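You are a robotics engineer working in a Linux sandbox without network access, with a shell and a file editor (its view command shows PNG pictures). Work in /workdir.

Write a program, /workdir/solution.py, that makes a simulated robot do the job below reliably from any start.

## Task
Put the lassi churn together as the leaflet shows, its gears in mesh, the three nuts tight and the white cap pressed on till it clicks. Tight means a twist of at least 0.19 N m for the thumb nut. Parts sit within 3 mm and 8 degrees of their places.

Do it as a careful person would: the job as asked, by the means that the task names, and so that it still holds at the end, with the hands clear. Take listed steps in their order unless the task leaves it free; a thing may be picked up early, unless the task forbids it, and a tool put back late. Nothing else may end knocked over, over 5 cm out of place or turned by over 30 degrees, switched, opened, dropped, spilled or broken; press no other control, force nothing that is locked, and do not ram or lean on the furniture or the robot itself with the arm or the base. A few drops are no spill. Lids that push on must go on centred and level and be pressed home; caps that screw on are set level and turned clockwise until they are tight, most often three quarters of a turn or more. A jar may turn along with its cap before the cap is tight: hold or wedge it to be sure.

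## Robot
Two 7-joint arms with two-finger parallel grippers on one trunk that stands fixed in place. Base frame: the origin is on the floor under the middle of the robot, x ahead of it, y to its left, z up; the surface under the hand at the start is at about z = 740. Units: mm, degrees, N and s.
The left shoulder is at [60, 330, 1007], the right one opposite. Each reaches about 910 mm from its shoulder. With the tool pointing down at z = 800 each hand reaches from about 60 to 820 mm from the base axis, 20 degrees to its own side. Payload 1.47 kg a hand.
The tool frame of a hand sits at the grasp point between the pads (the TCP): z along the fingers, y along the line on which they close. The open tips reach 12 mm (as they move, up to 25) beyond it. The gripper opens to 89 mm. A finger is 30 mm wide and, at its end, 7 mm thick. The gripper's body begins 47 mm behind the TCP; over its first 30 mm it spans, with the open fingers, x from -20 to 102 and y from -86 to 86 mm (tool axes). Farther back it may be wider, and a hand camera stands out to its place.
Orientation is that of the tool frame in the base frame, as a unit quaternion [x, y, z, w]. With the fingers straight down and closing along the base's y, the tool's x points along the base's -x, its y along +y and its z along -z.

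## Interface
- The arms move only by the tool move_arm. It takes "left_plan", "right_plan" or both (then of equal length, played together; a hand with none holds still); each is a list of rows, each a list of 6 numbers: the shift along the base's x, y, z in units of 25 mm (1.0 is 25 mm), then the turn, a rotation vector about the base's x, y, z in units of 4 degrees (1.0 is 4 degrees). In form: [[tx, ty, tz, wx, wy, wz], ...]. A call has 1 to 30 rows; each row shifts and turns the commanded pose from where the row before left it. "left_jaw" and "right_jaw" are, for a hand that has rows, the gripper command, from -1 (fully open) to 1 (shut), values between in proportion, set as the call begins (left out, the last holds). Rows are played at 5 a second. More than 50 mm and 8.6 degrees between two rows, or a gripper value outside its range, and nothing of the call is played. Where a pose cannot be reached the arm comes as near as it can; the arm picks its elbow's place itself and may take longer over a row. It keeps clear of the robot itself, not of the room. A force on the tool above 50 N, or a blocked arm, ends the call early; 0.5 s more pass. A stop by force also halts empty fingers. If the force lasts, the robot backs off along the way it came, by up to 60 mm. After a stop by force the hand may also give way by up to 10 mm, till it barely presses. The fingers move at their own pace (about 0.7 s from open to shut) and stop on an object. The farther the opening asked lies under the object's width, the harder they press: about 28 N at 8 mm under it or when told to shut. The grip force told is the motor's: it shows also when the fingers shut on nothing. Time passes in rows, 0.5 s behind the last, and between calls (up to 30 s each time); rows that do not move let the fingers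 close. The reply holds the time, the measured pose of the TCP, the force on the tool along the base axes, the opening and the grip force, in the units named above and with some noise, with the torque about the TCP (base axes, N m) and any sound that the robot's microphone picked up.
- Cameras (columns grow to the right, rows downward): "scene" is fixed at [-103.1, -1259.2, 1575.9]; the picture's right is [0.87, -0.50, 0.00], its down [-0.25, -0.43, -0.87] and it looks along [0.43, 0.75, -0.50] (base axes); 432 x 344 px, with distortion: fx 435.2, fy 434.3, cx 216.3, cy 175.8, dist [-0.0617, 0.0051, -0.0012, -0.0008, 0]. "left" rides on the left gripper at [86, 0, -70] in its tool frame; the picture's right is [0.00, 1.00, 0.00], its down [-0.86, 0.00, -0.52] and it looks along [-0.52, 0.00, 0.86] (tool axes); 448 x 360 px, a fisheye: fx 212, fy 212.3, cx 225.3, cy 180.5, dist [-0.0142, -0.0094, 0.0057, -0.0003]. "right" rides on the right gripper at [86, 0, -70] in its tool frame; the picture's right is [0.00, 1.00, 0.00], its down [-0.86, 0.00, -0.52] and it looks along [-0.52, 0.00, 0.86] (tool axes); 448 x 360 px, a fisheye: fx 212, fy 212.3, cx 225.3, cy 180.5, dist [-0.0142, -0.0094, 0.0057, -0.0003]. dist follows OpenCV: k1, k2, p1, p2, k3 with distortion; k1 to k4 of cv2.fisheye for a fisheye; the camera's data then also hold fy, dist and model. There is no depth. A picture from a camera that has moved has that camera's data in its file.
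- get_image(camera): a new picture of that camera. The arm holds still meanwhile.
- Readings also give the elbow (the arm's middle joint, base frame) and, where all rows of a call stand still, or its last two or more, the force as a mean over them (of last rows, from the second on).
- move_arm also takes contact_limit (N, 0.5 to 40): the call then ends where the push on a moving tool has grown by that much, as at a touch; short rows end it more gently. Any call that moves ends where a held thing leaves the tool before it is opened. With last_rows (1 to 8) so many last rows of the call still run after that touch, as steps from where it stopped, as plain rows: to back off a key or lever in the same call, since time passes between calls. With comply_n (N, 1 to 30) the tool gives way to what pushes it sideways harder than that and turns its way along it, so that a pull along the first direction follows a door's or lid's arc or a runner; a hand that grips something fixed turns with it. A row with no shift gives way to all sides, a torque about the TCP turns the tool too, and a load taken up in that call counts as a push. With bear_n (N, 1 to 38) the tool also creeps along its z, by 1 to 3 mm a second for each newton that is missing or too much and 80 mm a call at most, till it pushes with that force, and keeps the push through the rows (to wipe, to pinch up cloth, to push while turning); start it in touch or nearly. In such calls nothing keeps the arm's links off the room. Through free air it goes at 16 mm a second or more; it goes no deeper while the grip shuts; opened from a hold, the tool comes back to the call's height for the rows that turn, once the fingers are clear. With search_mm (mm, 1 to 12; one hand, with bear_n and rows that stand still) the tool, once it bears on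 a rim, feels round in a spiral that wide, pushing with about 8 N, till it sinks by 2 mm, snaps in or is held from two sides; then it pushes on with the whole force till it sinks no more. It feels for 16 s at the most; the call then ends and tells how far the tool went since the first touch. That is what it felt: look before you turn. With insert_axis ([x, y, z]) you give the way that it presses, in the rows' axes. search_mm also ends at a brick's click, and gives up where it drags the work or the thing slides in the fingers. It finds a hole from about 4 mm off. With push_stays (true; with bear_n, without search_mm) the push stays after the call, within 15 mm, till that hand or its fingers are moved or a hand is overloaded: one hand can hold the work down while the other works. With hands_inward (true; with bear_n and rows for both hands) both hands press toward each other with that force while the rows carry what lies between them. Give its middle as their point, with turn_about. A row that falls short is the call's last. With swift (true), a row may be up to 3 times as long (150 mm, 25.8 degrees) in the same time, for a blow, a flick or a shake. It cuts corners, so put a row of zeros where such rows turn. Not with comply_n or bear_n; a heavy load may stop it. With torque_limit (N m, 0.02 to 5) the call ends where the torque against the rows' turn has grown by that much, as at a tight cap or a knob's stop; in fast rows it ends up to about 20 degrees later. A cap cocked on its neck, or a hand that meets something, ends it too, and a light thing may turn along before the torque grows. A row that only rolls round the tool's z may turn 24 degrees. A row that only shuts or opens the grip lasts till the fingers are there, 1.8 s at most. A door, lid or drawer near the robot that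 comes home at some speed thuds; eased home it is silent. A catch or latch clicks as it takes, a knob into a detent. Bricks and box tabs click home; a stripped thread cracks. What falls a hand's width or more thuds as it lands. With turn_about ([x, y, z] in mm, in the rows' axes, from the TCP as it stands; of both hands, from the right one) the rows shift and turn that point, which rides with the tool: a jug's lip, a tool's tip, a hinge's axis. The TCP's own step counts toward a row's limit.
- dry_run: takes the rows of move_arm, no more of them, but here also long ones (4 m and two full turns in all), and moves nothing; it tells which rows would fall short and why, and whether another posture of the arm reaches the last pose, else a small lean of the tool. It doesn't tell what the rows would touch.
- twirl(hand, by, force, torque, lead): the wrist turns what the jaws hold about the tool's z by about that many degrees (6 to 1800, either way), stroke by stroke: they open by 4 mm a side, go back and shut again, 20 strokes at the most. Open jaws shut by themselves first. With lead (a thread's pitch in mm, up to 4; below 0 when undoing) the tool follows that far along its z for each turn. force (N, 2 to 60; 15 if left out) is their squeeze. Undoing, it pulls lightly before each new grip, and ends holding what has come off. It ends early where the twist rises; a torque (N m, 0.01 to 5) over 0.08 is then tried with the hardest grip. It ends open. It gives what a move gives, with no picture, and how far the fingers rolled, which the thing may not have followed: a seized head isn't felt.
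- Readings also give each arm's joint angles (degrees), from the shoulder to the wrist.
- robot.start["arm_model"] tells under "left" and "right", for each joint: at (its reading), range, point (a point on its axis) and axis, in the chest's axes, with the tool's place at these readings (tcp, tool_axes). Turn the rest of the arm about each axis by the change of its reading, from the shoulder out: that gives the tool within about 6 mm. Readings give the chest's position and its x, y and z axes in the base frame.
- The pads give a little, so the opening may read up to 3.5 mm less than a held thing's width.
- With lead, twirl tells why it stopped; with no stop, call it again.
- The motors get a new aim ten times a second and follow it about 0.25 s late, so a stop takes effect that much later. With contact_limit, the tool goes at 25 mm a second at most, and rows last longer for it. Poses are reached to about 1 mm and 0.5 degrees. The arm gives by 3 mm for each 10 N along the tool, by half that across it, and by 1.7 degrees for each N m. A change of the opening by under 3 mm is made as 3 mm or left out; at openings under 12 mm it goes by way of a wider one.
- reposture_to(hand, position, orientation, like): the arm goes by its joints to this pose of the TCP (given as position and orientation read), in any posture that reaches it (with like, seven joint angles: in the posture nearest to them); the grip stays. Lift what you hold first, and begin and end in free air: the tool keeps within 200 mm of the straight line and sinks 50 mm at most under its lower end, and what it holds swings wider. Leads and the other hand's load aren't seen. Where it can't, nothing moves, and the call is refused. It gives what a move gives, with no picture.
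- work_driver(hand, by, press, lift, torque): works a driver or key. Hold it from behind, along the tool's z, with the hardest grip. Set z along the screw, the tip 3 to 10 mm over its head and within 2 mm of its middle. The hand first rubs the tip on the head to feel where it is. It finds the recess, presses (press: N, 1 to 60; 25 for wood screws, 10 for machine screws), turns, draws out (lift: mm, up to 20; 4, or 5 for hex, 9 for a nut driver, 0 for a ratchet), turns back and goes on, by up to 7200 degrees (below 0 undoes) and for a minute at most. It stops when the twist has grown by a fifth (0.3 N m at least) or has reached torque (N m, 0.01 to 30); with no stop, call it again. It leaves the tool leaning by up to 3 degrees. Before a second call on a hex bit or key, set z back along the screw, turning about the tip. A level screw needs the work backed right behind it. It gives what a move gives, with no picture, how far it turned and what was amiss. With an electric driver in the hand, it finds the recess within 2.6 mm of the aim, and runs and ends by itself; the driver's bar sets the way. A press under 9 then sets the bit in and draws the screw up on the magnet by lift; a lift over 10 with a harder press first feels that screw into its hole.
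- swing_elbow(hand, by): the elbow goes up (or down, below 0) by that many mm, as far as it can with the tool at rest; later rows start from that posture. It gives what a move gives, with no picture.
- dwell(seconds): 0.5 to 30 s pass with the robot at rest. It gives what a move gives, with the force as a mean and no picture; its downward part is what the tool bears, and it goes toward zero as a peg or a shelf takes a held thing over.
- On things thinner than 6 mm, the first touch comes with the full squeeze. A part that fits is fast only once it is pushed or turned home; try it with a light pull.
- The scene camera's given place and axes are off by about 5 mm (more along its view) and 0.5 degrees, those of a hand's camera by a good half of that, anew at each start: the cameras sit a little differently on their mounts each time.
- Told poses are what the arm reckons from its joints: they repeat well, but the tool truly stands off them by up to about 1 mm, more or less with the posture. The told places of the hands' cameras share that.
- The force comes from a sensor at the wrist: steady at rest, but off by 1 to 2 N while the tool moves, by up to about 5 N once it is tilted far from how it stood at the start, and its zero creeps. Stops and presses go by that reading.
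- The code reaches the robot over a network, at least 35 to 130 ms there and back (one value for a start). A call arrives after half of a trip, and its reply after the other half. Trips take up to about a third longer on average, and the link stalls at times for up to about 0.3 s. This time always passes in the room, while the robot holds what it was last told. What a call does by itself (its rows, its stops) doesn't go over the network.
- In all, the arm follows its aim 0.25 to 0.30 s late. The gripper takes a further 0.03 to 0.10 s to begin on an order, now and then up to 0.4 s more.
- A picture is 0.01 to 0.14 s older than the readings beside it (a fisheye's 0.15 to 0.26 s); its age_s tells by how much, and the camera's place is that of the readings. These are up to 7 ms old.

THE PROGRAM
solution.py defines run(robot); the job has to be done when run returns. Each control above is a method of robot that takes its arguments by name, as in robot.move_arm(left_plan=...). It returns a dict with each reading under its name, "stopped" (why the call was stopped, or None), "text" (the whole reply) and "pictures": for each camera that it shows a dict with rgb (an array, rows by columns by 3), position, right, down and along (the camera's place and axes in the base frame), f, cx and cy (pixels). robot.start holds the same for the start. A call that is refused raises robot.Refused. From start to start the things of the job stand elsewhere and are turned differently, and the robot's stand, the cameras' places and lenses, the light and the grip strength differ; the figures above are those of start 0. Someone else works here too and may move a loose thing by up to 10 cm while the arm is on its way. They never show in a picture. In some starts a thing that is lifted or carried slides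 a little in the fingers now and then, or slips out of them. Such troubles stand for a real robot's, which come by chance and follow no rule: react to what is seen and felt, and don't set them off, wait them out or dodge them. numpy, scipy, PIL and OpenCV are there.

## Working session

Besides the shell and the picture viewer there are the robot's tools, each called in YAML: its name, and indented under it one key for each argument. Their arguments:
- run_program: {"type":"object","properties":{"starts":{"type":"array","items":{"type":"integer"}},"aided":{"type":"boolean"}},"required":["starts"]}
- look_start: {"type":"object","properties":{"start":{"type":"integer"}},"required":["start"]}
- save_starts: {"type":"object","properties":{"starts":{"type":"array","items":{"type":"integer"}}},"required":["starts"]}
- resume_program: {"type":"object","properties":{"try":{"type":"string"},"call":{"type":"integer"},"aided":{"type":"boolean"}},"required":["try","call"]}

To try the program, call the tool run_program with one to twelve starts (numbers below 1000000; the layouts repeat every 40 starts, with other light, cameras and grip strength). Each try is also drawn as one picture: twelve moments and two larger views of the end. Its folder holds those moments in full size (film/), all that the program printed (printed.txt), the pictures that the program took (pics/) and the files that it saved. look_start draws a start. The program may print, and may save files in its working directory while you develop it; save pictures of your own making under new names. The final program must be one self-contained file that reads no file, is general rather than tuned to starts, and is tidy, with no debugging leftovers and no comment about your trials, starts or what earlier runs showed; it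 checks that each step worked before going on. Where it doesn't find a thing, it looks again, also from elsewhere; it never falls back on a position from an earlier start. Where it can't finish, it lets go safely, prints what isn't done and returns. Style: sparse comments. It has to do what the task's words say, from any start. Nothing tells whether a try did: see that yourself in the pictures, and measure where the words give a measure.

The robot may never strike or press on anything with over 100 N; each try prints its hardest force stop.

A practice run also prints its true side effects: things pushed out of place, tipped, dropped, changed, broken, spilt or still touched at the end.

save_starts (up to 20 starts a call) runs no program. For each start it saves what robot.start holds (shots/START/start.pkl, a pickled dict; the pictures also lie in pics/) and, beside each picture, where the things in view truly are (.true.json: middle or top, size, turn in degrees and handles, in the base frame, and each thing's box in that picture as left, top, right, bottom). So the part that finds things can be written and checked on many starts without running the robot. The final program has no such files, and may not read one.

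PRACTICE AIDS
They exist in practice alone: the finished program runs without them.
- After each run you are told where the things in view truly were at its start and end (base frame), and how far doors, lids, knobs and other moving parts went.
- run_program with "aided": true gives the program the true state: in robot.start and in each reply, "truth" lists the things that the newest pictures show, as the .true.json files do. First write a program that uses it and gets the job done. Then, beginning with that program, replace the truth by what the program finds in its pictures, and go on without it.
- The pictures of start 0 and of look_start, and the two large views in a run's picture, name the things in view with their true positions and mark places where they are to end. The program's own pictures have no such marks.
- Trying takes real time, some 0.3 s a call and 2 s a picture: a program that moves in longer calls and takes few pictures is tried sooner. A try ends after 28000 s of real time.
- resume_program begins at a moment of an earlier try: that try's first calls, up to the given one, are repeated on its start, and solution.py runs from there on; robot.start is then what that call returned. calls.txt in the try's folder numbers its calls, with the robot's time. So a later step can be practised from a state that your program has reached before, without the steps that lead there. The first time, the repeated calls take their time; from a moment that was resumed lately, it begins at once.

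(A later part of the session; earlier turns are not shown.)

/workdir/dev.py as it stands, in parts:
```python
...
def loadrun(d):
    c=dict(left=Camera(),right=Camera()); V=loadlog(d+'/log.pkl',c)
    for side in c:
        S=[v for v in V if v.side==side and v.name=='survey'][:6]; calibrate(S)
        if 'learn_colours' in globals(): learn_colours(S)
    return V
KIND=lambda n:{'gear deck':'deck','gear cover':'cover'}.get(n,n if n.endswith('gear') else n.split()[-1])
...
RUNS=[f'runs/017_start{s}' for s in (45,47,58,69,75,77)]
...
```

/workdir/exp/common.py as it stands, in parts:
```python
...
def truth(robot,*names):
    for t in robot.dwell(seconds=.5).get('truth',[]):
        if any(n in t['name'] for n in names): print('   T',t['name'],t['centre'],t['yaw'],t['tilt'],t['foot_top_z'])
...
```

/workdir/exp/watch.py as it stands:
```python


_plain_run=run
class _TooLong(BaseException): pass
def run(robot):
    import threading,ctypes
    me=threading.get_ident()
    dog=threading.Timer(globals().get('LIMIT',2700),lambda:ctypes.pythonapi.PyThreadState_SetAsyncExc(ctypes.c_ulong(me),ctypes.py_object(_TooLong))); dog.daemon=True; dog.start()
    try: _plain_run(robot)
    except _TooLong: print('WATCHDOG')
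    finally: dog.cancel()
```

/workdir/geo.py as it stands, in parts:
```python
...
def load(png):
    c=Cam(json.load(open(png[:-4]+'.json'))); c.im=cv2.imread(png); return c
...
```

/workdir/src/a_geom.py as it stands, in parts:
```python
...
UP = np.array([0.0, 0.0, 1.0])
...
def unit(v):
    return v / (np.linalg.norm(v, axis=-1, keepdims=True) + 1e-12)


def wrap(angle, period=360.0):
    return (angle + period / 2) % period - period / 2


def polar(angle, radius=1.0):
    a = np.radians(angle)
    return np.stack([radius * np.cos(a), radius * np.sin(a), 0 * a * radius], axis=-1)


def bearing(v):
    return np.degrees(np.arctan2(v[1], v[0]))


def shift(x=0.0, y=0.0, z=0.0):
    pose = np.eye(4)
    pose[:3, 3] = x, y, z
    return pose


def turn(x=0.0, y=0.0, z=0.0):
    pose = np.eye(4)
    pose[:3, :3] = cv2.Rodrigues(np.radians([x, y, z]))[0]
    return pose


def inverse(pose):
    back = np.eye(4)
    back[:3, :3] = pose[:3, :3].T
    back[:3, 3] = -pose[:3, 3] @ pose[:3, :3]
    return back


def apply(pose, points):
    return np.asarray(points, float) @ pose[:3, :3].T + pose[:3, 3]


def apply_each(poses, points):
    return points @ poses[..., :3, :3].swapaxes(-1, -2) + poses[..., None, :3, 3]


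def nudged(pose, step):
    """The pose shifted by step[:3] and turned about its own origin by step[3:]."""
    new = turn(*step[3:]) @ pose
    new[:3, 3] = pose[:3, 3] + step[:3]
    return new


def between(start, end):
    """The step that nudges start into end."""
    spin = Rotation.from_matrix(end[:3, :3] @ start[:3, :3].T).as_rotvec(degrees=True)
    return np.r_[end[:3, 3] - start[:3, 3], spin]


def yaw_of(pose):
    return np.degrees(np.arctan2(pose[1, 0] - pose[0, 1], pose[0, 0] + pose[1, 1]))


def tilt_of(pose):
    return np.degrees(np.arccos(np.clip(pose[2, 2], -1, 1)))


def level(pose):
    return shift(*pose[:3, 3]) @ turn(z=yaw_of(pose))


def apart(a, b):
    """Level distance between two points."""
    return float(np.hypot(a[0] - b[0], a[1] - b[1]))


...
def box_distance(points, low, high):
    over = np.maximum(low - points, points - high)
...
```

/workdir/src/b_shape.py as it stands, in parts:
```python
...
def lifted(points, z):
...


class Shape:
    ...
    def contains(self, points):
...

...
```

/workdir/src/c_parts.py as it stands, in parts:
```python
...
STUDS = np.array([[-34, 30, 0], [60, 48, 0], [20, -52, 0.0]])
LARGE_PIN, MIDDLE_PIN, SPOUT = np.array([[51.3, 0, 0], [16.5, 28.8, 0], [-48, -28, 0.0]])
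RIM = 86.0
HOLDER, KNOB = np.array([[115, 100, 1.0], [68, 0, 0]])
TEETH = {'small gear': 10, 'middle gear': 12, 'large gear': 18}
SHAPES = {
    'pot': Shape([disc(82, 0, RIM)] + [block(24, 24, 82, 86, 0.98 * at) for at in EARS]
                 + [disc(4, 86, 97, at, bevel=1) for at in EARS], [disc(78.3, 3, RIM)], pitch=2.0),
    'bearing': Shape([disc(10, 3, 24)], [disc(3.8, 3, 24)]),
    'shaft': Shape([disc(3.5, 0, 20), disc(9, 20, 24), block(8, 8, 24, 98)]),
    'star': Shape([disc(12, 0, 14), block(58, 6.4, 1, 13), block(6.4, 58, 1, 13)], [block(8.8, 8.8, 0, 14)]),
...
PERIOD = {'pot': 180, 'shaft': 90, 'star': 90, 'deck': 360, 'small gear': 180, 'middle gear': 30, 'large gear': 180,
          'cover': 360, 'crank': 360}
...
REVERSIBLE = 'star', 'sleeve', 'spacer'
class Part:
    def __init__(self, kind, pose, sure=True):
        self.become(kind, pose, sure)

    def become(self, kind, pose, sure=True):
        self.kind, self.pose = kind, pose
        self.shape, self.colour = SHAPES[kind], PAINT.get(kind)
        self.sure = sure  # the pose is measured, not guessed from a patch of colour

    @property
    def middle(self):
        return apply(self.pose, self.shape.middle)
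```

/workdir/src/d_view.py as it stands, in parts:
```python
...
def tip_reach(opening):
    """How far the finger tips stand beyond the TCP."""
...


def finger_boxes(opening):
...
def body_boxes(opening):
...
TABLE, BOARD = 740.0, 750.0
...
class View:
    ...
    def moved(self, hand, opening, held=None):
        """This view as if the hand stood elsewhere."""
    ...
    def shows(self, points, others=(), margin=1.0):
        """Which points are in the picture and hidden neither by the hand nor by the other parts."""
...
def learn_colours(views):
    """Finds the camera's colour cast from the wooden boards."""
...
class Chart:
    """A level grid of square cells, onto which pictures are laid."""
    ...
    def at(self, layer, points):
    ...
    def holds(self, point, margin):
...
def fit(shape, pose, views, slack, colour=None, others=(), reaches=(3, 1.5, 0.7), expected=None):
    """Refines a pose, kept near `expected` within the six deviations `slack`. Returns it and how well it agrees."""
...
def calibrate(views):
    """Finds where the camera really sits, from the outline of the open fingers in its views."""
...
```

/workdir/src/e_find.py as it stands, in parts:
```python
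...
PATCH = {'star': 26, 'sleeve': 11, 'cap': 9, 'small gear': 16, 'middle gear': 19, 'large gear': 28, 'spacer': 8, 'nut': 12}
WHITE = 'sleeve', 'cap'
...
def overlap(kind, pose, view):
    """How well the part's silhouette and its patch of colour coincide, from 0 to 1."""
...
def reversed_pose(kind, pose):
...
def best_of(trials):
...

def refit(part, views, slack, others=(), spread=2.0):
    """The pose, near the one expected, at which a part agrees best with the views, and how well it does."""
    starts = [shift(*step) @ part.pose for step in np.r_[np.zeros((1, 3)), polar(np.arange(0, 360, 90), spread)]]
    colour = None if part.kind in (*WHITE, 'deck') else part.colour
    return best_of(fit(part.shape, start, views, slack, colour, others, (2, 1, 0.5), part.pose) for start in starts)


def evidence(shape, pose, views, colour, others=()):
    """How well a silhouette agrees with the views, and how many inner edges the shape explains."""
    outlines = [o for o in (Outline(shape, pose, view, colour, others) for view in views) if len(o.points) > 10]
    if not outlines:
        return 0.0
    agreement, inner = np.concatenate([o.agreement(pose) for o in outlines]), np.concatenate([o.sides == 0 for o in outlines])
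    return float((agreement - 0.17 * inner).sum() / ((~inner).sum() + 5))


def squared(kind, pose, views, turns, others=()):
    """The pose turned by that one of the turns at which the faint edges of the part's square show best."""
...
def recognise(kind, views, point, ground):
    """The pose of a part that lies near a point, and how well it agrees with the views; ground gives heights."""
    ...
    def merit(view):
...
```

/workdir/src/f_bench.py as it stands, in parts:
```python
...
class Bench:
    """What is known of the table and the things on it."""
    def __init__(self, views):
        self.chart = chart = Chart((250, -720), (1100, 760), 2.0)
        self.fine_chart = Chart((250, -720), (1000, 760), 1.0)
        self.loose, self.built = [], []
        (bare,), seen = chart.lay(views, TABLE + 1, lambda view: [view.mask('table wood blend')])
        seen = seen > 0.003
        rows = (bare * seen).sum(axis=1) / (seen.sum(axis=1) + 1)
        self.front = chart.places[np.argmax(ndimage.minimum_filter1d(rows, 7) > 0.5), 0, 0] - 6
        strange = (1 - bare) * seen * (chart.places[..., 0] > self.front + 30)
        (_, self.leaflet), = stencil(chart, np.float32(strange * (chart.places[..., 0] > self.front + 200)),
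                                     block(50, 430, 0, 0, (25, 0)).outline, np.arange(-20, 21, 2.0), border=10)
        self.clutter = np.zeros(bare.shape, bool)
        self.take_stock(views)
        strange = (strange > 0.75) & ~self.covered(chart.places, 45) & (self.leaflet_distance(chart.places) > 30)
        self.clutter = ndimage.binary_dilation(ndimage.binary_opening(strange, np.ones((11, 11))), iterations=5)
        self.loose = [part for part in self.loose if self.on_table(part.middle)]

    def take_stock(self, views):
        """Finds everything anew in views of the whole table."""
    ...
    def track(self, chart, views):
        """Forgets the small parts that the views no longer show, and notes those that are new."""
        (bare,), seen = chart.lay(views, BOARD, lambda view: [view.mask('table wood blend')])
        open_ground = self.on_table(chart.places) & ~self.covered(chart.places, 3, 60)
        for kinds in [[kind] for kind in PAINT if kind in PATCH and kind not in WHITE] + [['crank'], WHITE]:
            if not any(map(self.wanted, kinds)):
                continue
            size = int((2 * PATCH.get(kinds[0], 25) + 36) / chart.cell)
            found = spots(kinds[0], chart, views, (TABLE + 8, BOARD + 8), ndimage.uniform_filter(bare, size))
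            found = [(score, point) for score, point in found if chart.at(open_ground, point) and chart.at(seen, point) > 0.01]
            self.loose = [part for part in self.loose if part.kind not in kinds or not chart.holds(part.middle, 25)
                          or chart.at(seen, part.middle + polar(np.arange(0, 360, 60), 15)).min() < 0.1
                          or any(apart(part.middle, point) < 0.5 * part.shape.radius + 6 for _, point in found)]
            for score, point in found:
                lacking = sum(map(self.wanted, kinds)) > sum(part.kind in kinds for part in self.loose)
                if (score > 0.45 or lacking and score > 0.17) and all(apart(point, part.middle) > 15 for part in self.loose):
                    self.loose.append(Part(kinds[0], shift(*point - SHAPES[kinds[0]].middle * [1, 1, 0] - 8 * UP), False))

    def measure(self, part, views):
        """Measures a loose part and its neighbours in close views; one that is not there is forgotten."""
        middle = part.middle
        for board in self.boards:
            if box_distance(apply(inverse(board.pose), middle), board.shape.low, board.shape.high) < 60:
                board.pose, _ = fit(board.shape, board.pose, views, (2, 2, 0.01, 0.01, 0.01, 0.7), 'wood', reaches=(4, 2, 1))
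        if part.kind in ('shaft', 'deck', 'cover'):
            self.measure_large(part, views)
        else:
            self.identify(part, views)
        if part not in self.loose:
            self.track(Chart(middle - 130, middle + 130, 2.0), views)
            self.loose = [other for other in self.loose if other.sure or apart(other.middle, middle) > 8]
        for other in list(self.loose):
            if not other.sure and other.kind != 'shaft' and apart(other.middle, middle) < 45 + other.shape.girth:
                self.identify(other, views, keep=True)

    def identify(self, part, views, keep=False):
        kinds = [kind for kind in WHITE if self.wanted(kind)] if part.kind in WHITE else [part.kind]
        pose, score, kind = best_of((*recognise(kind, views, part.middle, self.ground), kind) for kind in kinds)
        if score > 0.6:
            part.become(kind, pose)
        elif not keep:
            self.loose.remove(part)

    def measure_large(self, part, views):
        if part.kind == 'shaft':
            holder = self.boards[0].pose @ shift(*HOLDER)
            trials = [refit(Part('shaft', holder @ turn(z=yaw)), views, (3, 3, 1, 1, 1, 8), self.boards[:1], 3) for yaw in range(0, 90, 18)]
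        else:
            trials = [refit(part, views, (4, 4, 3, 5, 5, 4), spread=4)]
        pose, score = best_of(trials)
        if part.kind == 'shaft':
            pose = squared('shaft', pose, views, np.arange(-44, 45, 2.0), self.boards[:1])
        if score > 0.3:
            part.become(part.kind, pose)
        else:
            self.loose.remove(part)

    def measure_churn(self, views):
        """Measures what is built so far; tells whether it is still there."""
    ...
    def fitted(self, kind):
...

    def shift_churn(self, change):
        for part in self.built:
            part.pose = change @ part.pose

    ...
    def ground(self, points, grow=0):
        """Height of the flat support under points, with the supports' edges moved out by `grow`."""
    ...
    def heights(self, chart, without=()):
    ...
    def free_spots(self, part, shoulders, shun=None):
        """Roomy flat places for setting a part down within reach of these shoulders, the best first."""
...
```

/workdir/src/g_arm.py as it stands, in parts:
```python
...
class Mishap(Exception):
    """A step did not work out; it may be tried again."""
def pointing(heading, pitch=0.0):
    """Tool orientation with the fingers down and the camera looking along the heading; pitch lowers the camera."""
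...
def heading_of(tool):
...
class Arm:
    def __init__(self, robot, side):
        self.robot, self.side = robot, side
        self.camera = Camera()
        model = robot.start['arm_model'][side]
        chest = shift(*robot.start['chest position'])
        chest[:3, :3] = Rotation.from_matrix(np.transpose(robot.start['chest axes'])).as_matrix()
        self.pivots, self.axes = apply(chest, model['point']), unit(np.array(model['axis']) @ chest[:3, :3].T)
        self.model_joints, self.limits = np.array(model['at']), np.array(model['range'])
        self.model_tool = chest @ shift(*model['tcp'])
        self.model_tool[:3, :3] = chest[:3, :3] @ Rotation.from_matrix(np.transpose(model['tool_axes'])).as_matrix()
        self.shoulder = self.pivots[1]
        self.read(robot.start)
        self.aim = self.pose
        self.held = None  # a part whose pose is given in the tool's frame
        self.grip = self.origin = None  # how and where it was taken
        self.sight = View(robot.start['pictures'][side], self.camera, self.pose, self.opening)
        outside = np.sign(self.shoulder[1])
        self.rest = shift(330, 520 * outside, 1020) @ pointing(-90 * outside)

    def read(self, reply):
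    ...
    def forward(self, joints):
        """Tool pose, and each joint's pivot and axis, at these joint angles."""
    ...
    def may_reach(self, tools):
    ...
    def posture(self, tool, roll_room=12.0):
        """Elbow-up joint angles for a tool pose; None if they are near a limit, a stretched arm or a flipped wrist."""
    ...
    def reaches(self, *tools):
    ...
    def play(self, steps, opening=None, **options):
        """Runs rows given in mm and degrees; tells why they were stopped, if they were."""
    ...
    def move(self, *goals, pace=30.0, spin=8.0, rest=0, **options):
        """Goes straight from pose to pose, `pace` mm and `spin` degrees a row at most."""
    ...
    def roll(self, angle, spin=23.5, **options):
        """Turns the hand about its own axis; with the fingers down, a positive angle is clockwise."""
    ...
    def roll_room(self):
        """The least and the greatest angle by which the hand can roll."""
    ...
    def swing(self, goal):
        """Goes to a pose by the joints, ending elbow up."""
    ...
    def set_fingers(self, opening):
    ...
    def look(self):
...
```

```bash
cd /workdir && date && sed -i 's/18 < joints\[3\] < 168/20 < joints[3] < 171/' src/g_arm.py && cat > src/h_grip.py <<'E'

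# ---------------------------------------------------------------- planning grips and paths

QUARTERS, ANY_WAY = np.arange(0, 360, 90.0), np.arange(0, 360, 15.0)


class Hold:
    """An upright stretch of a part that the fingers can close on, and the headings and pitches at which they can."""

    def __init__(self, width, z0, z1, at=(0, 0), headings=ANY_WAY, worth=0.0, pitch=180, fitting_pitch=5):
        self.width, self.length, self.middle = width, z1 - z0, shift(*at[:2], (z0 + z1) / 2)
        self.headings, self.worth, self.pitch, self.fitting_pitch = headings, worth, pitch, fitting_pitch

    def poses(self, fitting):
        """Tool poses in the part's frame at which the pads cover enough of the stretch, and their merits."""
        limit = self.fitting_pitch if fitting else self.pitch
        depths = np.arange(-2, self.length / 2 + 0.1, 0.5) if fitting else np.arange(-4, self.length / 2 + 6, 1.5)
        offsets = [0] if fitting or not limit else [0, -4, 4, -8, 8, -11, 11, -14, 14]
        pitch, depth, offset = (a.ravel() for a in np.meshgrid(np.arange(-limit, limit + 1, 5), depths, offsets))
        along = np.linspace(-0.5, 0.5, 41)[:, None] * self.length
        covered = (abs(along * np.sin(np.radians(pitch)) + offset) < 14.5) & (-along * np.cos(np.radians(pitch)) < depth)
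        cover = covered.mean(axis=0) * self.length
        keep = cover > min(5.5 if fitting else 3.5, 0.65 * self.length)
        merits = np.minimum(cover, 8 + 0.3 * cover) + self.worth - (0.3 if fitting else 0.02) * abs(pitch) - 0.15 * abs(offset)
        poses = np.array([pointing(0, p) @ shift(o, 0, d - tip_reach(self.width))
                          for p, d, o in zip(pitch[keep], depth[keep], offset[keep])]).reshape(-1, 4, 4)
        return np.vstack([self.middle @ turn(z=heading) @ poses for heading in self.headings]), np.tile(merits[keep], len(self.headings))


HOLDS = {
    'pot': [Hold(4, 68, RIM, polar(way, 80), (way - 90, way + 90), fitting_pitch=30) for way in ANY_WAY],
    'shaft': [Hold(8, 78, 98, headings=QUARTERS, fitting_pitch=50)],
    'star': [Hold(39, 1, 13, headings=QUARTERS + 45, worth=5, pitch=0, fitting_pitch=0), Hold(58, 1, 13, headings=QUARTERS)]
    + [Hold(6.4, 1, 13, polar(way, 24), (way, way + 180), worth=-2, fitting_pitch=-1) for way in QUARTERS],
    'sleeve': [Hold(22, 0, 16)],
    'deck': [Hold(30.6, 0, 14, SPOUT, (120 + off, 300 + off), worth=-0.1 * abs(off), fitting_pitch=25) for off in range(-45, 46, 15)],
    'small gear': [Hold(19, 9, 14), Hold(34.6, 0, 9, headings=np.arange(0, 360, 36), worth=-1)],
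    'middle gear': [Hold(19, 9, 14), Hold(40.4, 0, 9, headings=np.arange(15, 360, 30), worth=-1)],
    'large gear': [Hold(16, 12, 30)],
    'spacer': [Hold(16, 0, 16)],
    'cover': [Hold(27.5, 4, 16, headings=(180 + off,), worth=-0.03 * abs(off), fitting_pitch=20) for off in range(-180, 180, 15)],
    'nut': [Hold(24.5, 4, 14, fitting_pitch=0)],
    'crank': [Hold(21, 0, 12, headings=(0,), worth=2, fitting_pitch=10), Hold(21, 0, 12, headings=(180,), fitting_pitch=10),
              Hold(19, 16, 38, KNOB, worth=-3, fitting_pitch=-1)],
    'cap': [Hold(17.8, 0, 15, fitting_pitch=0)],
}
# The tilt from which a part that is let go falls upright.
LEAN = {'star': 25, 'sleeve': 30, 'spacer': 24, 'cap': 24, 'nut': 18, 'small gear': 25, 'middle gear': 25, 'large gear': 15, 'crank': 8}


def skin(boxes, pitch):
    points = []
    for low, high in boxes:
        grid = np.array(list(itertools.product(*[np.linspace(a, b, 2 + int((b - a) / pitch)) for a, b in zip(low, high)])))
        points.append(grid[box_distance(grid, low, high) > -0.01])
    return np.vstack(points)


@functools.cache
def hand_points(opening, coarse=False):
    return skin(finger_boxes(opening), 400 if coarse else 6), skin(body_boxes(opening), 400 if coarse else 16)


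class Room:
    """Tells how far the hand stays above the things on the bench."""

    def __init__(self, bench, without=()):
        self.chart, self.heights, self.grown = bench.fine_chart, bench.heights(bench.fine_chart, without), {}

    def gap(self, tools, points, margin):
        if margin not in self.grown:
            kernel = cv2.getStructuringElement(cv2.MORPH_ELLIPSE if margin < 10 else cv2.MORPH_RECT, (2 * margin + 1,) * 2)
            self.grown[margin] = cv2.dilate(self.heights, kernel)
        points = apply_each(tools, points)
        return (points[..., 2] - self.chart.at(self.grown[margin], points)).min(axis=-1)

    def hand_gap(self, tools, opening, margin=2, held=None):
        fingers, body = hand_points(round(opening))
        if held:
            fingers = np.r_[fingers, apply(held.pose, held.shape.cloud)]
        return np.minimum(self.gap(tools, fingers, margin), self.gap(tools, body, max(margin, 8)) - 3)


class Grip:
    """A way to take a part: `hold` is the tool's pose in the part's frame."""

    def __init__(self, hold, width, opening):
        self.hold, self.width, self.opening = hold, width, opening


def way_in(tools):
    """The steepest direction between the pads, pointing up."""
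    return unit(UP - tools[..., :3, 1] * tools[..., 2:3, 1])


def letting_go(part, holds, width):
    """For each hold the part's best pose, over level ground at height 0, in which to let go of it, and its merit."""
    limit = LEAN.get(part.kind, 0)
    leans = [(lean, -3 * (lean / (limit + 1)) ** 2) for lean in np.unique(np.linspace(-limit, limit, 9))]
    if tilt_of(part.pose) > 100:
        leans += [(lean, -9 - 0.05 * abs(lean)) for lean in (-90, -75, 75, 90)]
    fingers, body = hand_points(round(width), True)
    poses, merits = [], []
    for lean, worth in leans:
        pose = np.tile(np.eye(4), (len(holds), 1, 1))
        pose[:, :3, :3] = Rotation.from_rotvec(lean * holds[:, :3, 1], degrees=True).as_matrix()
        rise = (pose @ holds)[:, 2]
        part_low = (pose[:, 2, :3] @ part.shape.hull.T).min(axis=1)
        hand_low = rise[:, 3] + np.minimum((rise[:, :3] @ fingers.T).min(axis=1) - 1.5, (rise[:, :3] @ body.T).min(axis=1) - 6)
        drop, steepness = np.maximum(part_low - hand_low, 0), -rise[:, 2]
        pose[:, 2, 3] = drop - part_low
        poses.append(pose)
        merits.append(worth - 0.8 * drop - 4 * (1 - steepness) - 100 * ((drop > 4) | (steepness < 0.45)))
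    best = np.argmax(merits, axis=0), np.arange(len(holds))
    return np.array(poses)[best], np.array(merits)[best]


def grips(part, room, arm, fitting):
    """Yields the grips by which an arm can take a part where it lies, roughly the best first."""
    rows = []
    for hold in HOLDS[part.kind]:
        poses, merits = hold.poses(fitting)
        tools = part.pose @ poses
        keep = (tools[:, 2, 2] < -0.45) & arm.may_reach(tools)
        keep[keep] = apply_each(tools[keep], np.vstack(hand_points(round(hold.width), True)))[..., 2].min(axis=1) > TABLE + 1
        poses, merits = poses[keep], merits[keep] - 4 * (1 + tools[keep, 2, 2]) + 0.8 * tools[keep, :3, 0] @ arm.aim[:3, 0]
        if len(poses) and not fitting:
            merits += letting_go(part, poses, hold.width)[1]
        rows += [(merit, hold.width, pose) for merit, pose in zip(merits, poses) if merit > -50]
    rows.sort(key=lambda row: -row[0])
    for first in range(0, len(rows), 700):
        batch, found = rows[first:first + 700], []
        for width in {row[1] for row in batch}:
            merits, _, poses = (np.array(column) for column in zip(*[row for row in batch if row[1] == width]))
            keep = ~part.shape.contains(apply_each(poses, hand_points(round(width + 5))[0] + UP)).any(axis=1)
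            keep[keep] = room.hand_gap(part.pose @ poses[keep], width) > 1
            merits, poses, tools = merits[keep], poses[keep], part.pose @ poses[keep]
            before = tools.copy()
            before[:, :3, 3] += 20 * way_in(tools)
            gap = room.hand_gap(tools, width)
            wide, snug = (np.minimum(room.hand_gap(tools, width + spare, margin), room.hand_gap(before, width + spare, margin)) > 0.5
                          for spare, margin in ((16, 4), (8, 2)))
            merits = merits + 1.6 * np.minimum(gap, 2.5) + 3 * wide
            found += [(merits[k], Grip(poses[k], width, width + (16 if wide[k] else 8))) for k in np.flatnonzero(snug)]
        for _, grip in sorted(found, key=lambda entry: -entry[0]):
            tool = part.pose @ grip.hold
            if arm.reaches(tool, shift(z=28) @ tool):
                yield grip


def plan_fitting(part, room, arm, seats, entry, slack):
    """A grip, and the seat that it serves; the hand may stay `slack` short of the seat and comes down from `entry` above."""
    tried = set()
    for grip in itertools.islice(grips(part, room, arm, True), 500):
        tools = np.array(seats) @ grip.hold
        fresh = [k for k, tool in enumerate(tools) if (tool.round(1) + 0.0).tobytes() not in tried]
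        tried.update((tools[k].round(1) + 0.0).tobytes() for k in fresh)
        snug, roomy, full = (room.hand_gap(shift(z=short) @ tools[fresh], grip.width + 9, margin) > 0.5
                             for short, margin in ((slack, 2), (slack, 4), (0, 4)))
        merits = 2 * roomy + 2 * full + 0.5 * tools[fresh, :3, 0] @ (part.pose @ grip.hold)[:3, 0]
        for k in np.argsort(-merits):
            tool = tools[fresh[k]]
            if snug[k] and arm.posture(tool, 30) is not None and arm.reaches(shift(z=entry + 15) @ tool):
                return grip, seats[fresh[k]]
    return None


def plan_setting_down(part, room, arm, grip, spots):
    """The pose in which to let go of a part, so that it comes to stand on one of these spots."""
    pose = letting_go(part, grip.hold[None], grip.width)[0][0]
    straight = heading_of(part.pose @ grip.hold) - heading_of(pose @ grip.hold)
    for spot in spots:
        for yaw in sorted(range(-180, 180, 20), key=abs):
            goal = shift(*spot) @ turn(z=straight + yaw) @ pose
            tool = goal @ grip.hold
            if room.hand_gap(tool, grip.width + 20, 8) > 0.5 and arm.reaches(tool, shift(z=40) @ tool):
                return goal
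    return None


def raised(arm, tool, z):
    """A pose over this one at height z at least, drawn toward the shoulder as far as its reach demands."""
    rise = max(z - tool[2, 3], 0)
    for inward in np.arange(0, rise + 1, 6):
        pose = shift(*polar(bearing(arm.shoulder - tool[:3, 3]), inward) + rise * UP) @ tool
        joints = arm.posture(pose, roll_room=1)
        if joints is not None:
            return pose, joints
    return None


def plan_route(room, arm, goal, opening, floor):
    """Poses that lead over everything to above a goal, no lower than `floor`, along a straight line of the joints."""
    for z in np.arange(max(floor, min(arm.aim[2, 3], goal[2, 3])), 1100, 15):
        ends = raised(arm, arm.aim, z), raised(arm, goal, z)
        if None in ends:
            continue
        (first, start), (last, end) = ends
        count = int(abs(end - start).max() / 7 + np.linalg.norm((last - first)[:3, 3]) / 60) + 2
        route = [first] + [arm.forward(joints)[0] for joints in np.linspace(start, end, count)[1:-1]] + [last]
        if room.hand_gap(np.array(route), opening, 16, arm.held).min() > 14:
            return route
    raise Mishap(f'the {arm.side} arm finds no way')

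E
cat > src/j_job.py <<'E'

# ---------------------------------------------------------------- looking, carrying and handling

class Worker:
    """Finds, takes and puts down parts, with one arm at a time."""

    def __init__(self, robot):
        self.robot = robot
        self.arms = self.left, self.right = Arm(robot, 'left'), Arm(robot, 'right')
        self.bench = None

    def begin(self):
        for arm in sorted(self.arms, key=lambda arm: abs(arm.pose[1, 3])):
            arm.swing(arm.rest)
        views = [self.sweep(arm) for arm in self.arms]
        for own in views:
            calibrate(own)
            learn_colours(own)
        self.bench = Bench(sum(views, []))

    def sweep(self, arm):
        """Views of one half of the table."""
        views, outside = [], np.sign(arm.shoulder[1])
        self.park(*self.arms)
        for x, y in (450, 470), (650, 470), (650, 250), (450, 250), (450, 30), (630, 30):
            goal = shift(x, y * outside + 50, 960 + 50 * bool(arm.held)) @ pointing(-90 * outside)
            arm.move(goal, pace=45, opening=None if arm.held else 89)
            views.append(arm.look())
        arm.move(arm.rest, pace=45)
        return views

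    def survey(self):
        self.bench.take_stock([view for arm in self.arms for view in self.sweep(arm)])

    def park(self, *arms):
        for arm in arms:
            if np.linalg.norm(between(arm.aim, arm.rest)) > 10:
                self.carry(arm, arm.rest)

    def travel(self, arm, goal, opening=None):
        self.park(*[other for other in self.arms if other is not arm])
        self.carry(arm, goal, opening)

    def carry(self, arm, goal, opening=None):
        far = apart(arm.aim[:3, 3], goal[:3, 3]) > 170
        route = plan_route(Room(self.bench), arm, goal, max(arm.opening, opening or 0), 900 if far else TABLE)
        width = arm.opening
        stopped = arm.move(*route, pace=42)
        if not stopped and (far or abs(arm.joints - arm.posture(route[-1], roll_room=1)).max() > 20):
            stopped = arm.swing(route[-1])
        if not stopped and (opening is not None or np.linalg.norm(between(arm.aim, goal)) > 0.1):
            stopped = arm.move(goal, pace=20, opening=opening, rest=3 * (opening is not None))
        if arm.held and arm.opening < width - 3:
            self.lose(arm)
        if stopped or np.linalg.norm(between(arm.pose, goal)) > 6:
            raise Mishap(f'the {arm.side} arm was held up on its way')

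    def lose(self, arm):
        kind, arm.held = arm.held.kind, None
        raise Mishap(f'the {kind} slipped out of the fingers')

    def look_at(self, arm, bases, points, others=()):
        """Two views of some points from different sides, taken near one of the tool poses `bases`."""
        room, opening = Room(self.bench), arm.opening if arm.held else 89
        steps = np.array(list(itertools.product((-120, -60, -30, 0, 30, 60), (-120, -75, -45, 0, 45, 75, 120), (0, 30, 65, 110))))
        tools = np.array([shift(*step) @ base for base in bases for step in apply(turn(z=heading_of(base)), steps)])
        costs = np.add.outer([0.001 * np.linalg.norm(between(arm.aim, base)[3:]) + 1 + base[2, 2] for base in bases],
                             np.linalg.norm(steps * [0.003, 0.002, 0.004], axis=1)).ravel()
        usable = arm.may_reach(tools)
        usable[usable] = room.hand_gap(tools[usable], opening, 16, arm.held) > 14.5
        trials = []
        for k in itertools.islice((k for k in np.argsort(costs) if usable[k] and arm.reaches(tools[k])), 150):
            sight = arm.sight.moved(tools[k], opening, arm.held)
            line = sight.pose[:3, 3] - points.mean(axis=0)
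            trials.append((tools[k], 1.5 * sight.shows(points, others, 3).mean() - costs[k] - 0.001 * np.linalg.norm(line), unit(line)))
        if not trials:
            raise Mishap(f'the {arm.side} arm has no view of {points.mean(axis=0).round()}')
        first, _, line = best_of(trials)
        second, _ = best_of((tool, merit + min(np.linalg.norm(other - line), 0.55)) for tool, merit, other in trials)
        views = []
        for tool in sorted((first, second), key=lambda tool: apart(tool[:3, 3], arm.aim[:3, 3])):
            self.travel(arm, tool, None if arm.opening > opening - 2 else opening)
            views.append(arm.look())
        return views

    def nearest_arms(self, point):
        return sorted(self.arms, key=lambda arm: max(apart(arm.shoulder, point), 560) - 40 * (apart(arm.aim[:3, 3], point) < 150)
                      + 0.1 * apart(arm.shoulder, point))

    def inspect(self, part):
        """Looks closely at a loose part and brings the bench up to date."""
        bench, middle = self.bench, part.middle
        bases = [shift(*middle[:2], max(middle[2] + 55, 830)) @ pointing(heading, pitch) @ shift(-15)
                 for heading in range(0, 360, 45) for pitch in (0, -25)]
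        around = np.r_[middle + polar(ANY_WAY, part.shape.girth + 12), apply(part.pose, part.shape.bulk[:24])]
        views = self.look_at(self.nearest_arms(middle)[0], bases, around, bench.built[:1] + bench.fitted('deck'))
        bench.measure(part, views)

    def locate(self, kind):
        for _ in range(2):
            for _ in range(5):
                candidates = self.bench.candidates(kind)
                if not candidates:
                    break
                self.inspect(candidates[0])
                if candidates[0] in self.bench.loose and candidates[0].kind == kind:
                    return candidates[0]
            self.survey()
        raise Mishap(f'the {kind} is not to be seen')

    def take(self, arm, part, grip):
        tool = part.pose @ grip.hold
        back = way_in(tool)
        self.travel(arm, shift(*26 * back) @ tool, grip.opening)
        view = arm.look()
        pose, score = refit(part, [view], (3, 3, 0.1, 0.1, 0.1, 2), self.bench.boards[:part.kind == 'shaft'])
        if score < 0.2 or part.kind in PATCH and overlap(part.kind, pose, view) < 0.4:
            raise Mishap(f'the {part.kind} is no longer where it was')
        part.pose, tool = pose, pose @ grip.hold
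        arm.move(shift(*20 * back) @ tool)
        if self.lower(arm, tool, pace=5) > 2.5:
            arm.move(shift(*26 * back) @ tool)
            raise Mishap(f'the fingers do not get round the {part.kind}')
        arm.set_fingers(0)
        if not -4.5 < arm.opening - grip.width < 3:
            arm.set_fingers(grip.opening)
            arm.move(shift(*26 * back) @ tool)
            raise Mishap(f'the fingers missed the {part.kind}')
        hold = inverse(arm.pose) @ tool
        arm.held, arm.grip = Part(part.kind, shift(hold[0, 3], 0, hold[2, 3]) @ inverse(grip.hold)), grip

    def pick_up(self, arm, part, grip):
        self.take(arm, part, grip)
        self.bench.loose.remove(part)
        arm.origin, width = part.pose, arm.opening
        arm.rise(28, pace=7)
        if arm.opening < width - 3:
            self.lose(arm)

    def lower(self, arm, tool, pace=2.0):
        """Goes toward a pose till the hand touches something; tells how far above it the hand stays."""
        for _ in range(3):
            before = arm.pose[2, 3]
            if not arm.move(tool, pace=pace, contact_limit=3) or min(before - arm.pose[2, 3], arm.pose[2, 3] - tool[2, 3] - 1) < 1.5:
                break
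        return arm.pose[2, 3] - tool[2, 3]

    def let_go(self, arm, spare=9):
        part = Part(arm.held.kind, arm.pose @ arm.held.pose)
        arm.held = None
        arm.set_fingers(arm.grip.width + spare)
        arm.move(shift(*24 * way_in(arm.aim)) @ arm.aim, pace=8)
        return part

    def set_down(self, arm, goal):
        tool = goal @ arm.grip.hold
        self.travel(arm, shift(z=24) @ tool)
        self.lower(arm, tool, pace=3)
        self.bench.loose.insert(0, self.let_go(arm, 20))

    def move_aside(self, part, shoulders=(), shun=None):
        """Stands a part on a roomy spot within reach of these shoulders; tells whether a way to do so was found."""
        room = Room(self.bench, [part])
        lying = part.kind in REVERSIBLE and tilt_of(part.pose) > 60
        for arm in self.nearest_arms(part.middle):
            spots = self.bench.free_spots(part, [arm.shoulder, *shoulders], shun)
            for pose in [part.pose] + [reversed_pose(part.kind, part.pose)] * lying:
                part.pose = pose
                for grip in itertools.islice(grips(part, room, arm, False), 60):
                    goal = plan_setting_down(part, room, arm, grip, spots)
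                    if goal is not None:
                        self.pick_up(arm, part, grip)
                        self.set_down(arm, goal)
                        return True
        return False

    def unload(self):
        """Puts down whatever the hands hold, on a free spot or else where it came from."""
        for arm in self.arms:
            if arm.held:
                part = Part(arm.held.kind, arm.pose @ arm.held.pose)
                spots = self.bench.free_spots(part, [arm.shoulder]) * (part.kind != 'shaft')
                goal = plan_setting_down(part, Room(self.bench), arm, arm.grip, spots)
                self.set_down(arm, arm.origin if goal is None else goal)


# ---------------------------------------------------------------- the assembly

STEPS = ['shaft', 'star', 'sleeve', 'star', 'deck', 'small gear', 'middle gear', 'large gear',
         'spacer', 'spacer', 'spacer', 'cover', 'nut', 'nut', 'nut', 'crank', 'cap']
# How far above its seat a part meets the peg or hole that it goes on.
ENTRY = {'shaft': 20, 'deck': 18, 'small gear': 14, 'middle gear': 13, 'large gear': 13, 'spacer': 32, 'cover': 35,
         'nut': 12, 'crank': 19, 'cap': 7}
SHAFT_LENGTH, THREAD, PITCH = 98.0, 7.5, 1.25
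TIGHT = 0.21
REACH = 688.0


def meshing(gear, kind, place):
    """The pose at a place in which a gear of this kind meshes with another."""
    way = bearing(place - gear.pose[:3, 3])
    return shift(*place) @ turn(z=way + 180 + (180 + (way - yaw_of(gear.pose)) * TEETH[gear.kind]) / TEETH[kind])


class Assembler(Worker):
    def work(self):
        self.begin()
        pot = self.bench.pot
        pot.pose = min((pot.pose, pot.pose @ turn(z=180)),
                       key=lambda pose: max(self.strain(pose), REACH - 15) + 0.05 * abs(wrap(yaw_of(pose) + 90)))
        for kind in STEPS:
            self.see_through(kind)

    def see_through(self, kind):
        wanted = self.bench.wanted(kind)
        for _ in range(10):
            try:
                self.unload()
                if self.strain(self.bench.pot.pose) > REACH + 6:
                    self.draw_pot()
                else:
                    self.install(kind)
            except (Mishap, self.robot.Refused) as trouble:
                print(f'{kind}: {trouble}')
            if self.bench.wanted(kind) < wanted:
                return
        raise Mishap(f'the {kind} could not be fitted')

    def strain(self, pot):
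        """How far the arms have to reach, at the most, with the pot in this pose."""
        right = [apart(self.right.shoulder, point) for point in apply(pot, STUDS)]
        left = [apart(self.left.shoulder, point) for point in apply(pot, [SPOUT, LARGE_PIN])]
        return max(right + left)

    def draw_pot(self):
        """Slides the pot along the table till every seat is within reach."""
        bench, pot = self.bench, self.bench.pot
        steps = lifted(np.mgrid[-240:61:10, -200:201:10].reshape(2, -1).T, 0)

        def in_the_way(step):
            track = pot.pose[:3, 3] + np.linspace(0.2, 1, 5)[:, None] * step
            return [part for part in bench.loose if min(apart(part.middle, point) for point in track) < 92 + part.shape.girth]

        def trouble(step):
            rim = pot.pose[:3, 3] + polar(ANY_WAY, 87) + np.linspace(0.25, 1, 4)[:, None, None] * step
            return (np.linalg.norm(step) + 8 * max(self.strain(shift(*step) @ pot.pose) - REACH + 8, 0) + 70 * len(in_the_way(step))
                    + 60 * (bench.ground(rim) > TABLE).sum() + 1e4 * (rim[..., 0].min() < bench.front + 20))

        step = min(steps, key=trouble)
        track = pot.pose[:2, 3] + np.linspace(0, 1, 6)[:, None, None, None] * step[:2]
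        for part in in_the_way(step):
            self.inspect(part)
            if part in bench.loose and part.kind != 'shaft':
                self.move_aside(part, shun=lambda places: np.linalg.norm(places - track, axis=-1).min(axis=0) < 150)
        handle = (bench.fitted('deck') or [pot])[0]
        room = Room(bench, [handle])
        for arm in self.nearest_arms(pot.middle):
            self.watch_churn(arm)
            for grip in grips(handle, room, arm, True):
                tool = handle.pose @ grip.hold
                leading = unit((tool - pot.pose)[:2, 3]) @ unit(step[:2]) > 0.7 or handle is not pot
                if leading and arm.reaches(*[shift(*share * step + lift * UP) @ tool for share, lift in ((0.5, 0), (1, 0), (1, 25))]):
                    self.take(arm, handle, grip)
                    start = arm.pose
                    arm.move(shift(*step) @ arm.aim, pace=5, contact_limit=25)
                    bench.shift_churn(shift(*(arm.pose - start)[:2, 3]))
                    self.let_go(arm, 20)
                    self.watch_churn(arm)
                    return
        raise Mishap('the pot cannot be drawn nearer')

    def watch_churn(self, arm):
        middle = apply(self.bench.pot.pose, RIM * UP)
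        bases = [shift(*middle + 85 * UP) @ pointing(heading) @ shift(-30) for heading in range(0, 360, 45)]
        if not self.bench.measure_churn(self.look_at(arm, bases, middle + polar(ANY_WAY, 90))):
            self.survey()
            raise Mishap('the pot has been moved')

    def seats(self, kind):
        """The poses in which the next part of this kind may sit."""
        bench = self.bench
        count, pot = len(bench.fitted(kind)), bench.pot.pose
        if kind == 'shaft':
            return [pot @ shift(z=5.7) @ turn(z=yaw) for yaw in QUARTERS]
        if kind == 'deck':
            return [pot @ shift(z=RIM + 4)]
        shaft = level(bench.fitted('shaft')[0].pose)
        if kind in ('star', 'sleeve'):
            seat = shaft @ shift(z=24.3 + 14 * len(bench.fitted('star')) + 16 * len(bench.fitted('sleeve')))
            return [seat @ turn(z=yaw) for yaw in (QUARTERS if kind == 'star' else ANY_WAY)]
        deck = bench.fitted('deck')[0].pose
        if kind == 'small gear':
            return [deck @ turn(z=yaw_of(shaft) - yaw_of(deck) + yaw) for yaw in QUARTERS]
        if kind in TEETH:
            seat = meshing(bench.built[-1], kind, apply(deck, MIDDLE_PIN if kind == 'middle gear' else LARGE_PIN))
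            seats = [seat @ turn(z=yaw) for yaw in np.arange(0, 360, 360 / TEETH[kind])]
            return [seat for seat in seats if kind == 'middle gear' or abs(wrap(yaw_of(seat) - yaw_of(deck), 90)) <= 10]
        if kind in ('spacer', 'nut'):
            return [deck @ shift(*STUDS[count] + 20 * (kind == 'nut') * UP) @ turn(z=yaw) for yaw in ANY_WAY]
        if kind == 'cover':
            return [deck @ shift(*LARGE_PIN + 16 * UP)]
        gear = shift(*apply(deck, LARGE_PIN)) @ turn(z=yaw_of(bench.fitted('large gear')[0].pose))
        if kind == 'crank':
            seats = [gear @ shift(z=32) @ turn(z=yaw) for yaw in QUARTERS]
            return sorted(seats, key=lambda seat: abs(wrap(yaw_of(seat) - yaw_of(deck) + 90)))
        return [gear @ shift(z=44.5) @ turn(z=yaw) for yaw in ANY_WAY]

    def entry(self, kind):
        return ENTRY.get(kind) or self.bench.fitted('shaft')[0].pose[2, 3] + SHAFT_LENGTH - self.seats(kind)[0][2, 3]

    def install(self, kind):
        """Fits the next part of this kind, or first makes it easier to take."""
        part = self.locate(kind)
        seats, room = self.seats(kind), Room(self.bench, [part])
        for choice in [seats[:1], seats] if kind == 'crank' else [seats]:
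            for arm in self.nearest_arms(part.middle):
                plan = plan_fitting(part, room, arm, choice, self.entry(kind), 4 if kind in REVERSIBLE else 0)
                if plan:
                    self.pick_up(arm, part, plan[0])
                    self.fit_held(arm, plan[1])
                    return
        fitter = min(self.arms, key=lambda arm: apart(arm.shoulder, part.middle) + 1e3 * (apart(arm.shoulder, seats[0][:3, 3]) > REACH + 10))
        if self.move_aside(part, [fitter.shoulder]):
            return
        for other in sorted(self.bench.loose, key=lambda other: apart(other.middle, part.middle) - other.shape.girth):
            if other is not part and other.kind != 'shaft' and apart(other.middle, part.middle) < 100 + other.shape.girth:
                self.inspect(other)
                if other not in self.bench.loose or self.move_aside(other, shun=lambda p: np.linalg.norm(p - part.middle[:2], axis=2) < 120):
                    return
        raise Mishap(f'there is no way to take the {kind}')

    def fit_held(self, arm, seat):
        kind = arm.held.kind
        for _ in range(3):
            seat = self.line_up(arm, seat)
            if self.insert(arm, seat):
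                break
            arm.rise((shift(z=self.entry(kind) + 8) @ seat @ inverse(arm.held.pose) - arm.aim)[2, 3], pace=5)
        else:
            raise Mishap(f'the {kind} does not go on')
        if kind == 'nut':
            self.tighten(arm, seat)
        elif kind == 'cap':
            self.press_home(arm, seat)
        else:
            seat = shift(*seat[:3, 3]) @ turn(z=yaw_of(self.let_go(arm).pose))
        self.confirm(arm, Part(kind, seat))

    def line_up(self, arm, seat):
        """Measures the churn and the held part with the same camera, and brings the part over its seat."""
        bench, held = self.bench, arm.held
        entry = self.entry(held.kind)
        for _ in range(3):
            seat = min(self.seats(held.kind), key=lambda other: abs(wrap(yaw_of(other) - yaw_of(seat))))
            points = apply(seat, np.r_[polar(ANY_WAY[::2], 7) + entry * UP, polar(ANY_WAY[::2], 14) + (entry - 12) * UP])
            points = np.r_[points, apply(bench.pot.pose, polar(ANY_WAY[::3], 85) + RIM * UP)]
            views = self.look_at(arm, [shift(z=entry + 16) @ seat @ inverse(held.pose)], points)
            if bench.measure_churn(views):
                break
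            self.survey()
        else:
            raise Mishap('the churn is not to be seen')
        self.measure_held(arm, views)
        seat = min(self.seats(held.kind), key=lambda other: abs(wrap(yaw_of(other) - yaw_of(seat))))
        self.travel(arm, shift(*self.mouth(held.kind) + (entry + 8) * UP) @ seat @ inverse(held.pose))
        return seat

    def measure_held(self, arm, views):
        held = arm.held
        in_hand = [view.moved(np.eye(4), view.opening) for view in views]
        tilt = 2 if held.shape.radius > 45 else 0.1
        pose, score = refit(held, in_hand, (2, 2, 0.1, 0.1, tilt, 2 if held.kind in PERIOD else 0.1))
        if score < 0.2 or np.linalg.norm((pose @ arm.grip.hold - held.pose @ arm.grip.hold)[:3, 3]) > 4:
            raise Mishap(f'the {held.kind} has slid in the fingers')
        held.pose = pose

    def mouth(self, kind):
        """How far the free top of the shaft leans aside, for the parts that go over it."""
        if kind not in ('star', 'sleeve', 'deck'):
            return np.zeros(3)
        return self.bench.fitted('shaft')[0].pose[:3, 2] * [SHAFT_LENGTH, SHAFT_LENGTH, 0]

    def insert(self, arm, seat):
        """Lowers the held part onto its seat, feeling for the way where it is held up; tells whether it got there."""
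        kind = arm.held.kind
        entry, rest = self.entry(kind), {'nut': THREAD, 'cap': 2}.get(kind, 0)

        def lower_to(height, pace=2.0):
            tool = shift(z=seat[2, 3] + height - 1.5 - (arm.aim @ arm.held.pose)[2, 3]) @ arm.aim
            return self.lower(arm, tool, pace) - 1.5

        def try_steps(steps, height):
            start = arm.aim @ arm.held.pose
            for x, y, yaw in steps:
                arm.rise(3)
                arm.move(nudged(start, [x, y, 3, 0, 0, yaw]) @ inverse(arm.held.pose))
                if lower_to(height) < 3:
                    return True
            return False

        if kind in ('star', 'sleeve', 'deck'):
            ring = [(*polar(way, radius)[:2], 0) for radius in (1.7, 3.2) for way in np.arange(0, 360, 100 / radius)]
            turns = [(0, 0, yaw) for yaw in (6, -6, 13, -13)] * (kind == 'star')
            if lower_to(entry - 5.5) > 2 and not try_steps(turns[:2] + ring + turns[2:], entry - 6.5):
                return False
            arm.move(shift(*(seat - arm.aim @ arm.held.pose)[:2, 3]) @ arm.aim, pace=1, contact_limit=3)
            if kind != 'deck':
                return lower_to(0, pace=4) < 7
        left = lower_to(rest)
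        for _ in range(3):
            if left < 2.5:
                return True
            if kind == 'crank' and 7 < left < 13:
                return try_steps([(0, 0, sense * yaw) for yaw in range(7, 45, 7) for sense in (1, -1)], rest)
            arm.play(np.zeros((3, 6)), bear_n=4, search_mm=3.5)
            before, left = left, lower_to(rest)
            if kind in TEETH and left > max(before - 2, 2.5):
                step = 7 if kind == 'small gear' else 60 / TEETH[kind]
                return try_steps([(0, 0, sense * k * step) for k in (1, 2, 3) for sense in (1, -1)], rest)
        return left < 2.5

    def tighten(self, arm, seat):
        """Runs the nut down its stud, stroke by stroke, till it bears the twist that is asked for."""
        width, turned = arm.grip.width, 0.0
        height = arm.aim[2, 3]
        arm.held = None
        try:
            for _ in range(14):
                arm.set_fingers(width + 12)
                arm.roll(arm.roll_room()[0])
                sunk = min(turned / 360 * PITCH, THREAD)
                arm.move(shift(*arm.aim[:2, 3], height - sunk) @ pointing(heading_of(arm.aim)))
                arm.set_fingers(0)
                if abs(arm.opening - width) > 3:
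                    raise Mishap('the nut has come off its stud')
                before = arm.joints[6]
                resisted = arm.roll(arm.roll_room()[1], torque_limit=0.12)
                turned += abs(arm.joints[6] - before)
                if resisted and self.prove_tight(arm, width):
                    return
            raise Mishap('the nut does not get tight')
        finally:
            arm.set_fingers(width + 12)
            arm.rise(24, pace=8)

    def prove_tight(self, arm, width):
        arm.set_fingers(width + 12)
        arm.roll(arm.roll_room()[0])
        arm.set_fingers(0)
        if arm.roll(90, spin=4, torque_limit=TIGHT):
            # A stop by torque lets the wrist spring back, so the pads slip forward once more.
            arm.roll(120, spin=12)
            return True
        arm.read(self.robot.twirl(hand=arm.side, by=120, force=60, torque=TIGHT + 0.07, lead=PITCH))
        arm.aim = arm.pose
        return bool(arm.stopped)

    def press_home(self, arm, seat):
        """Presses the cap till it clicks, first as it is held, then with the shut fingers."""
        def clicked():
            return any(sound in arm.text for sound in ('snap', 'click'))

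        arm.play(np.zeros((6, 6)), bear_n=18)
        done = clicked()
        cap = self.let_go(arm)
        for force in 28, 38:
            if done:
                return
            arm.set_fingers(0)
            top = shift(*cap.pose[:2, 3], seat[2, 3] + cap.shape.high[2] - 1 + tip_reach(0)) @ pointing(heading_of(arm.aim))
            arm.move(shift(z=10) @ top)
            self.lower(arm, top)
            arm.play(np.zeros((10, 6)), bear_n=force)
            done = clicked()
            arm.rise(20, pace=8)

    def confirm(self, arm, part):
        """Checks in a picture that the part sits where it should."""
        bench = self.bench
        others = bench.built[:1] if part.kind in ('shaft', 'star', 'sleeve') else bench.built[-4:]
        slack = (2, 2, 0.1, 0.1, 0.1, 3) if part.kind != 'shaft' else (1, 1, 0.1, 2, 2, 1)
        views = [arm.look()]
        for _ in range(2):
            pose, score = refit(part, views, slack, others)
            coloured = part.kind not in PATCH or part.kind in WHITE or max(overlap(part.kind, pose, view) for view in views) > 0.35
            if score > 0.22 and coloured and apart(pose[:3, 3], part.pose[:3, 3]) < 4:
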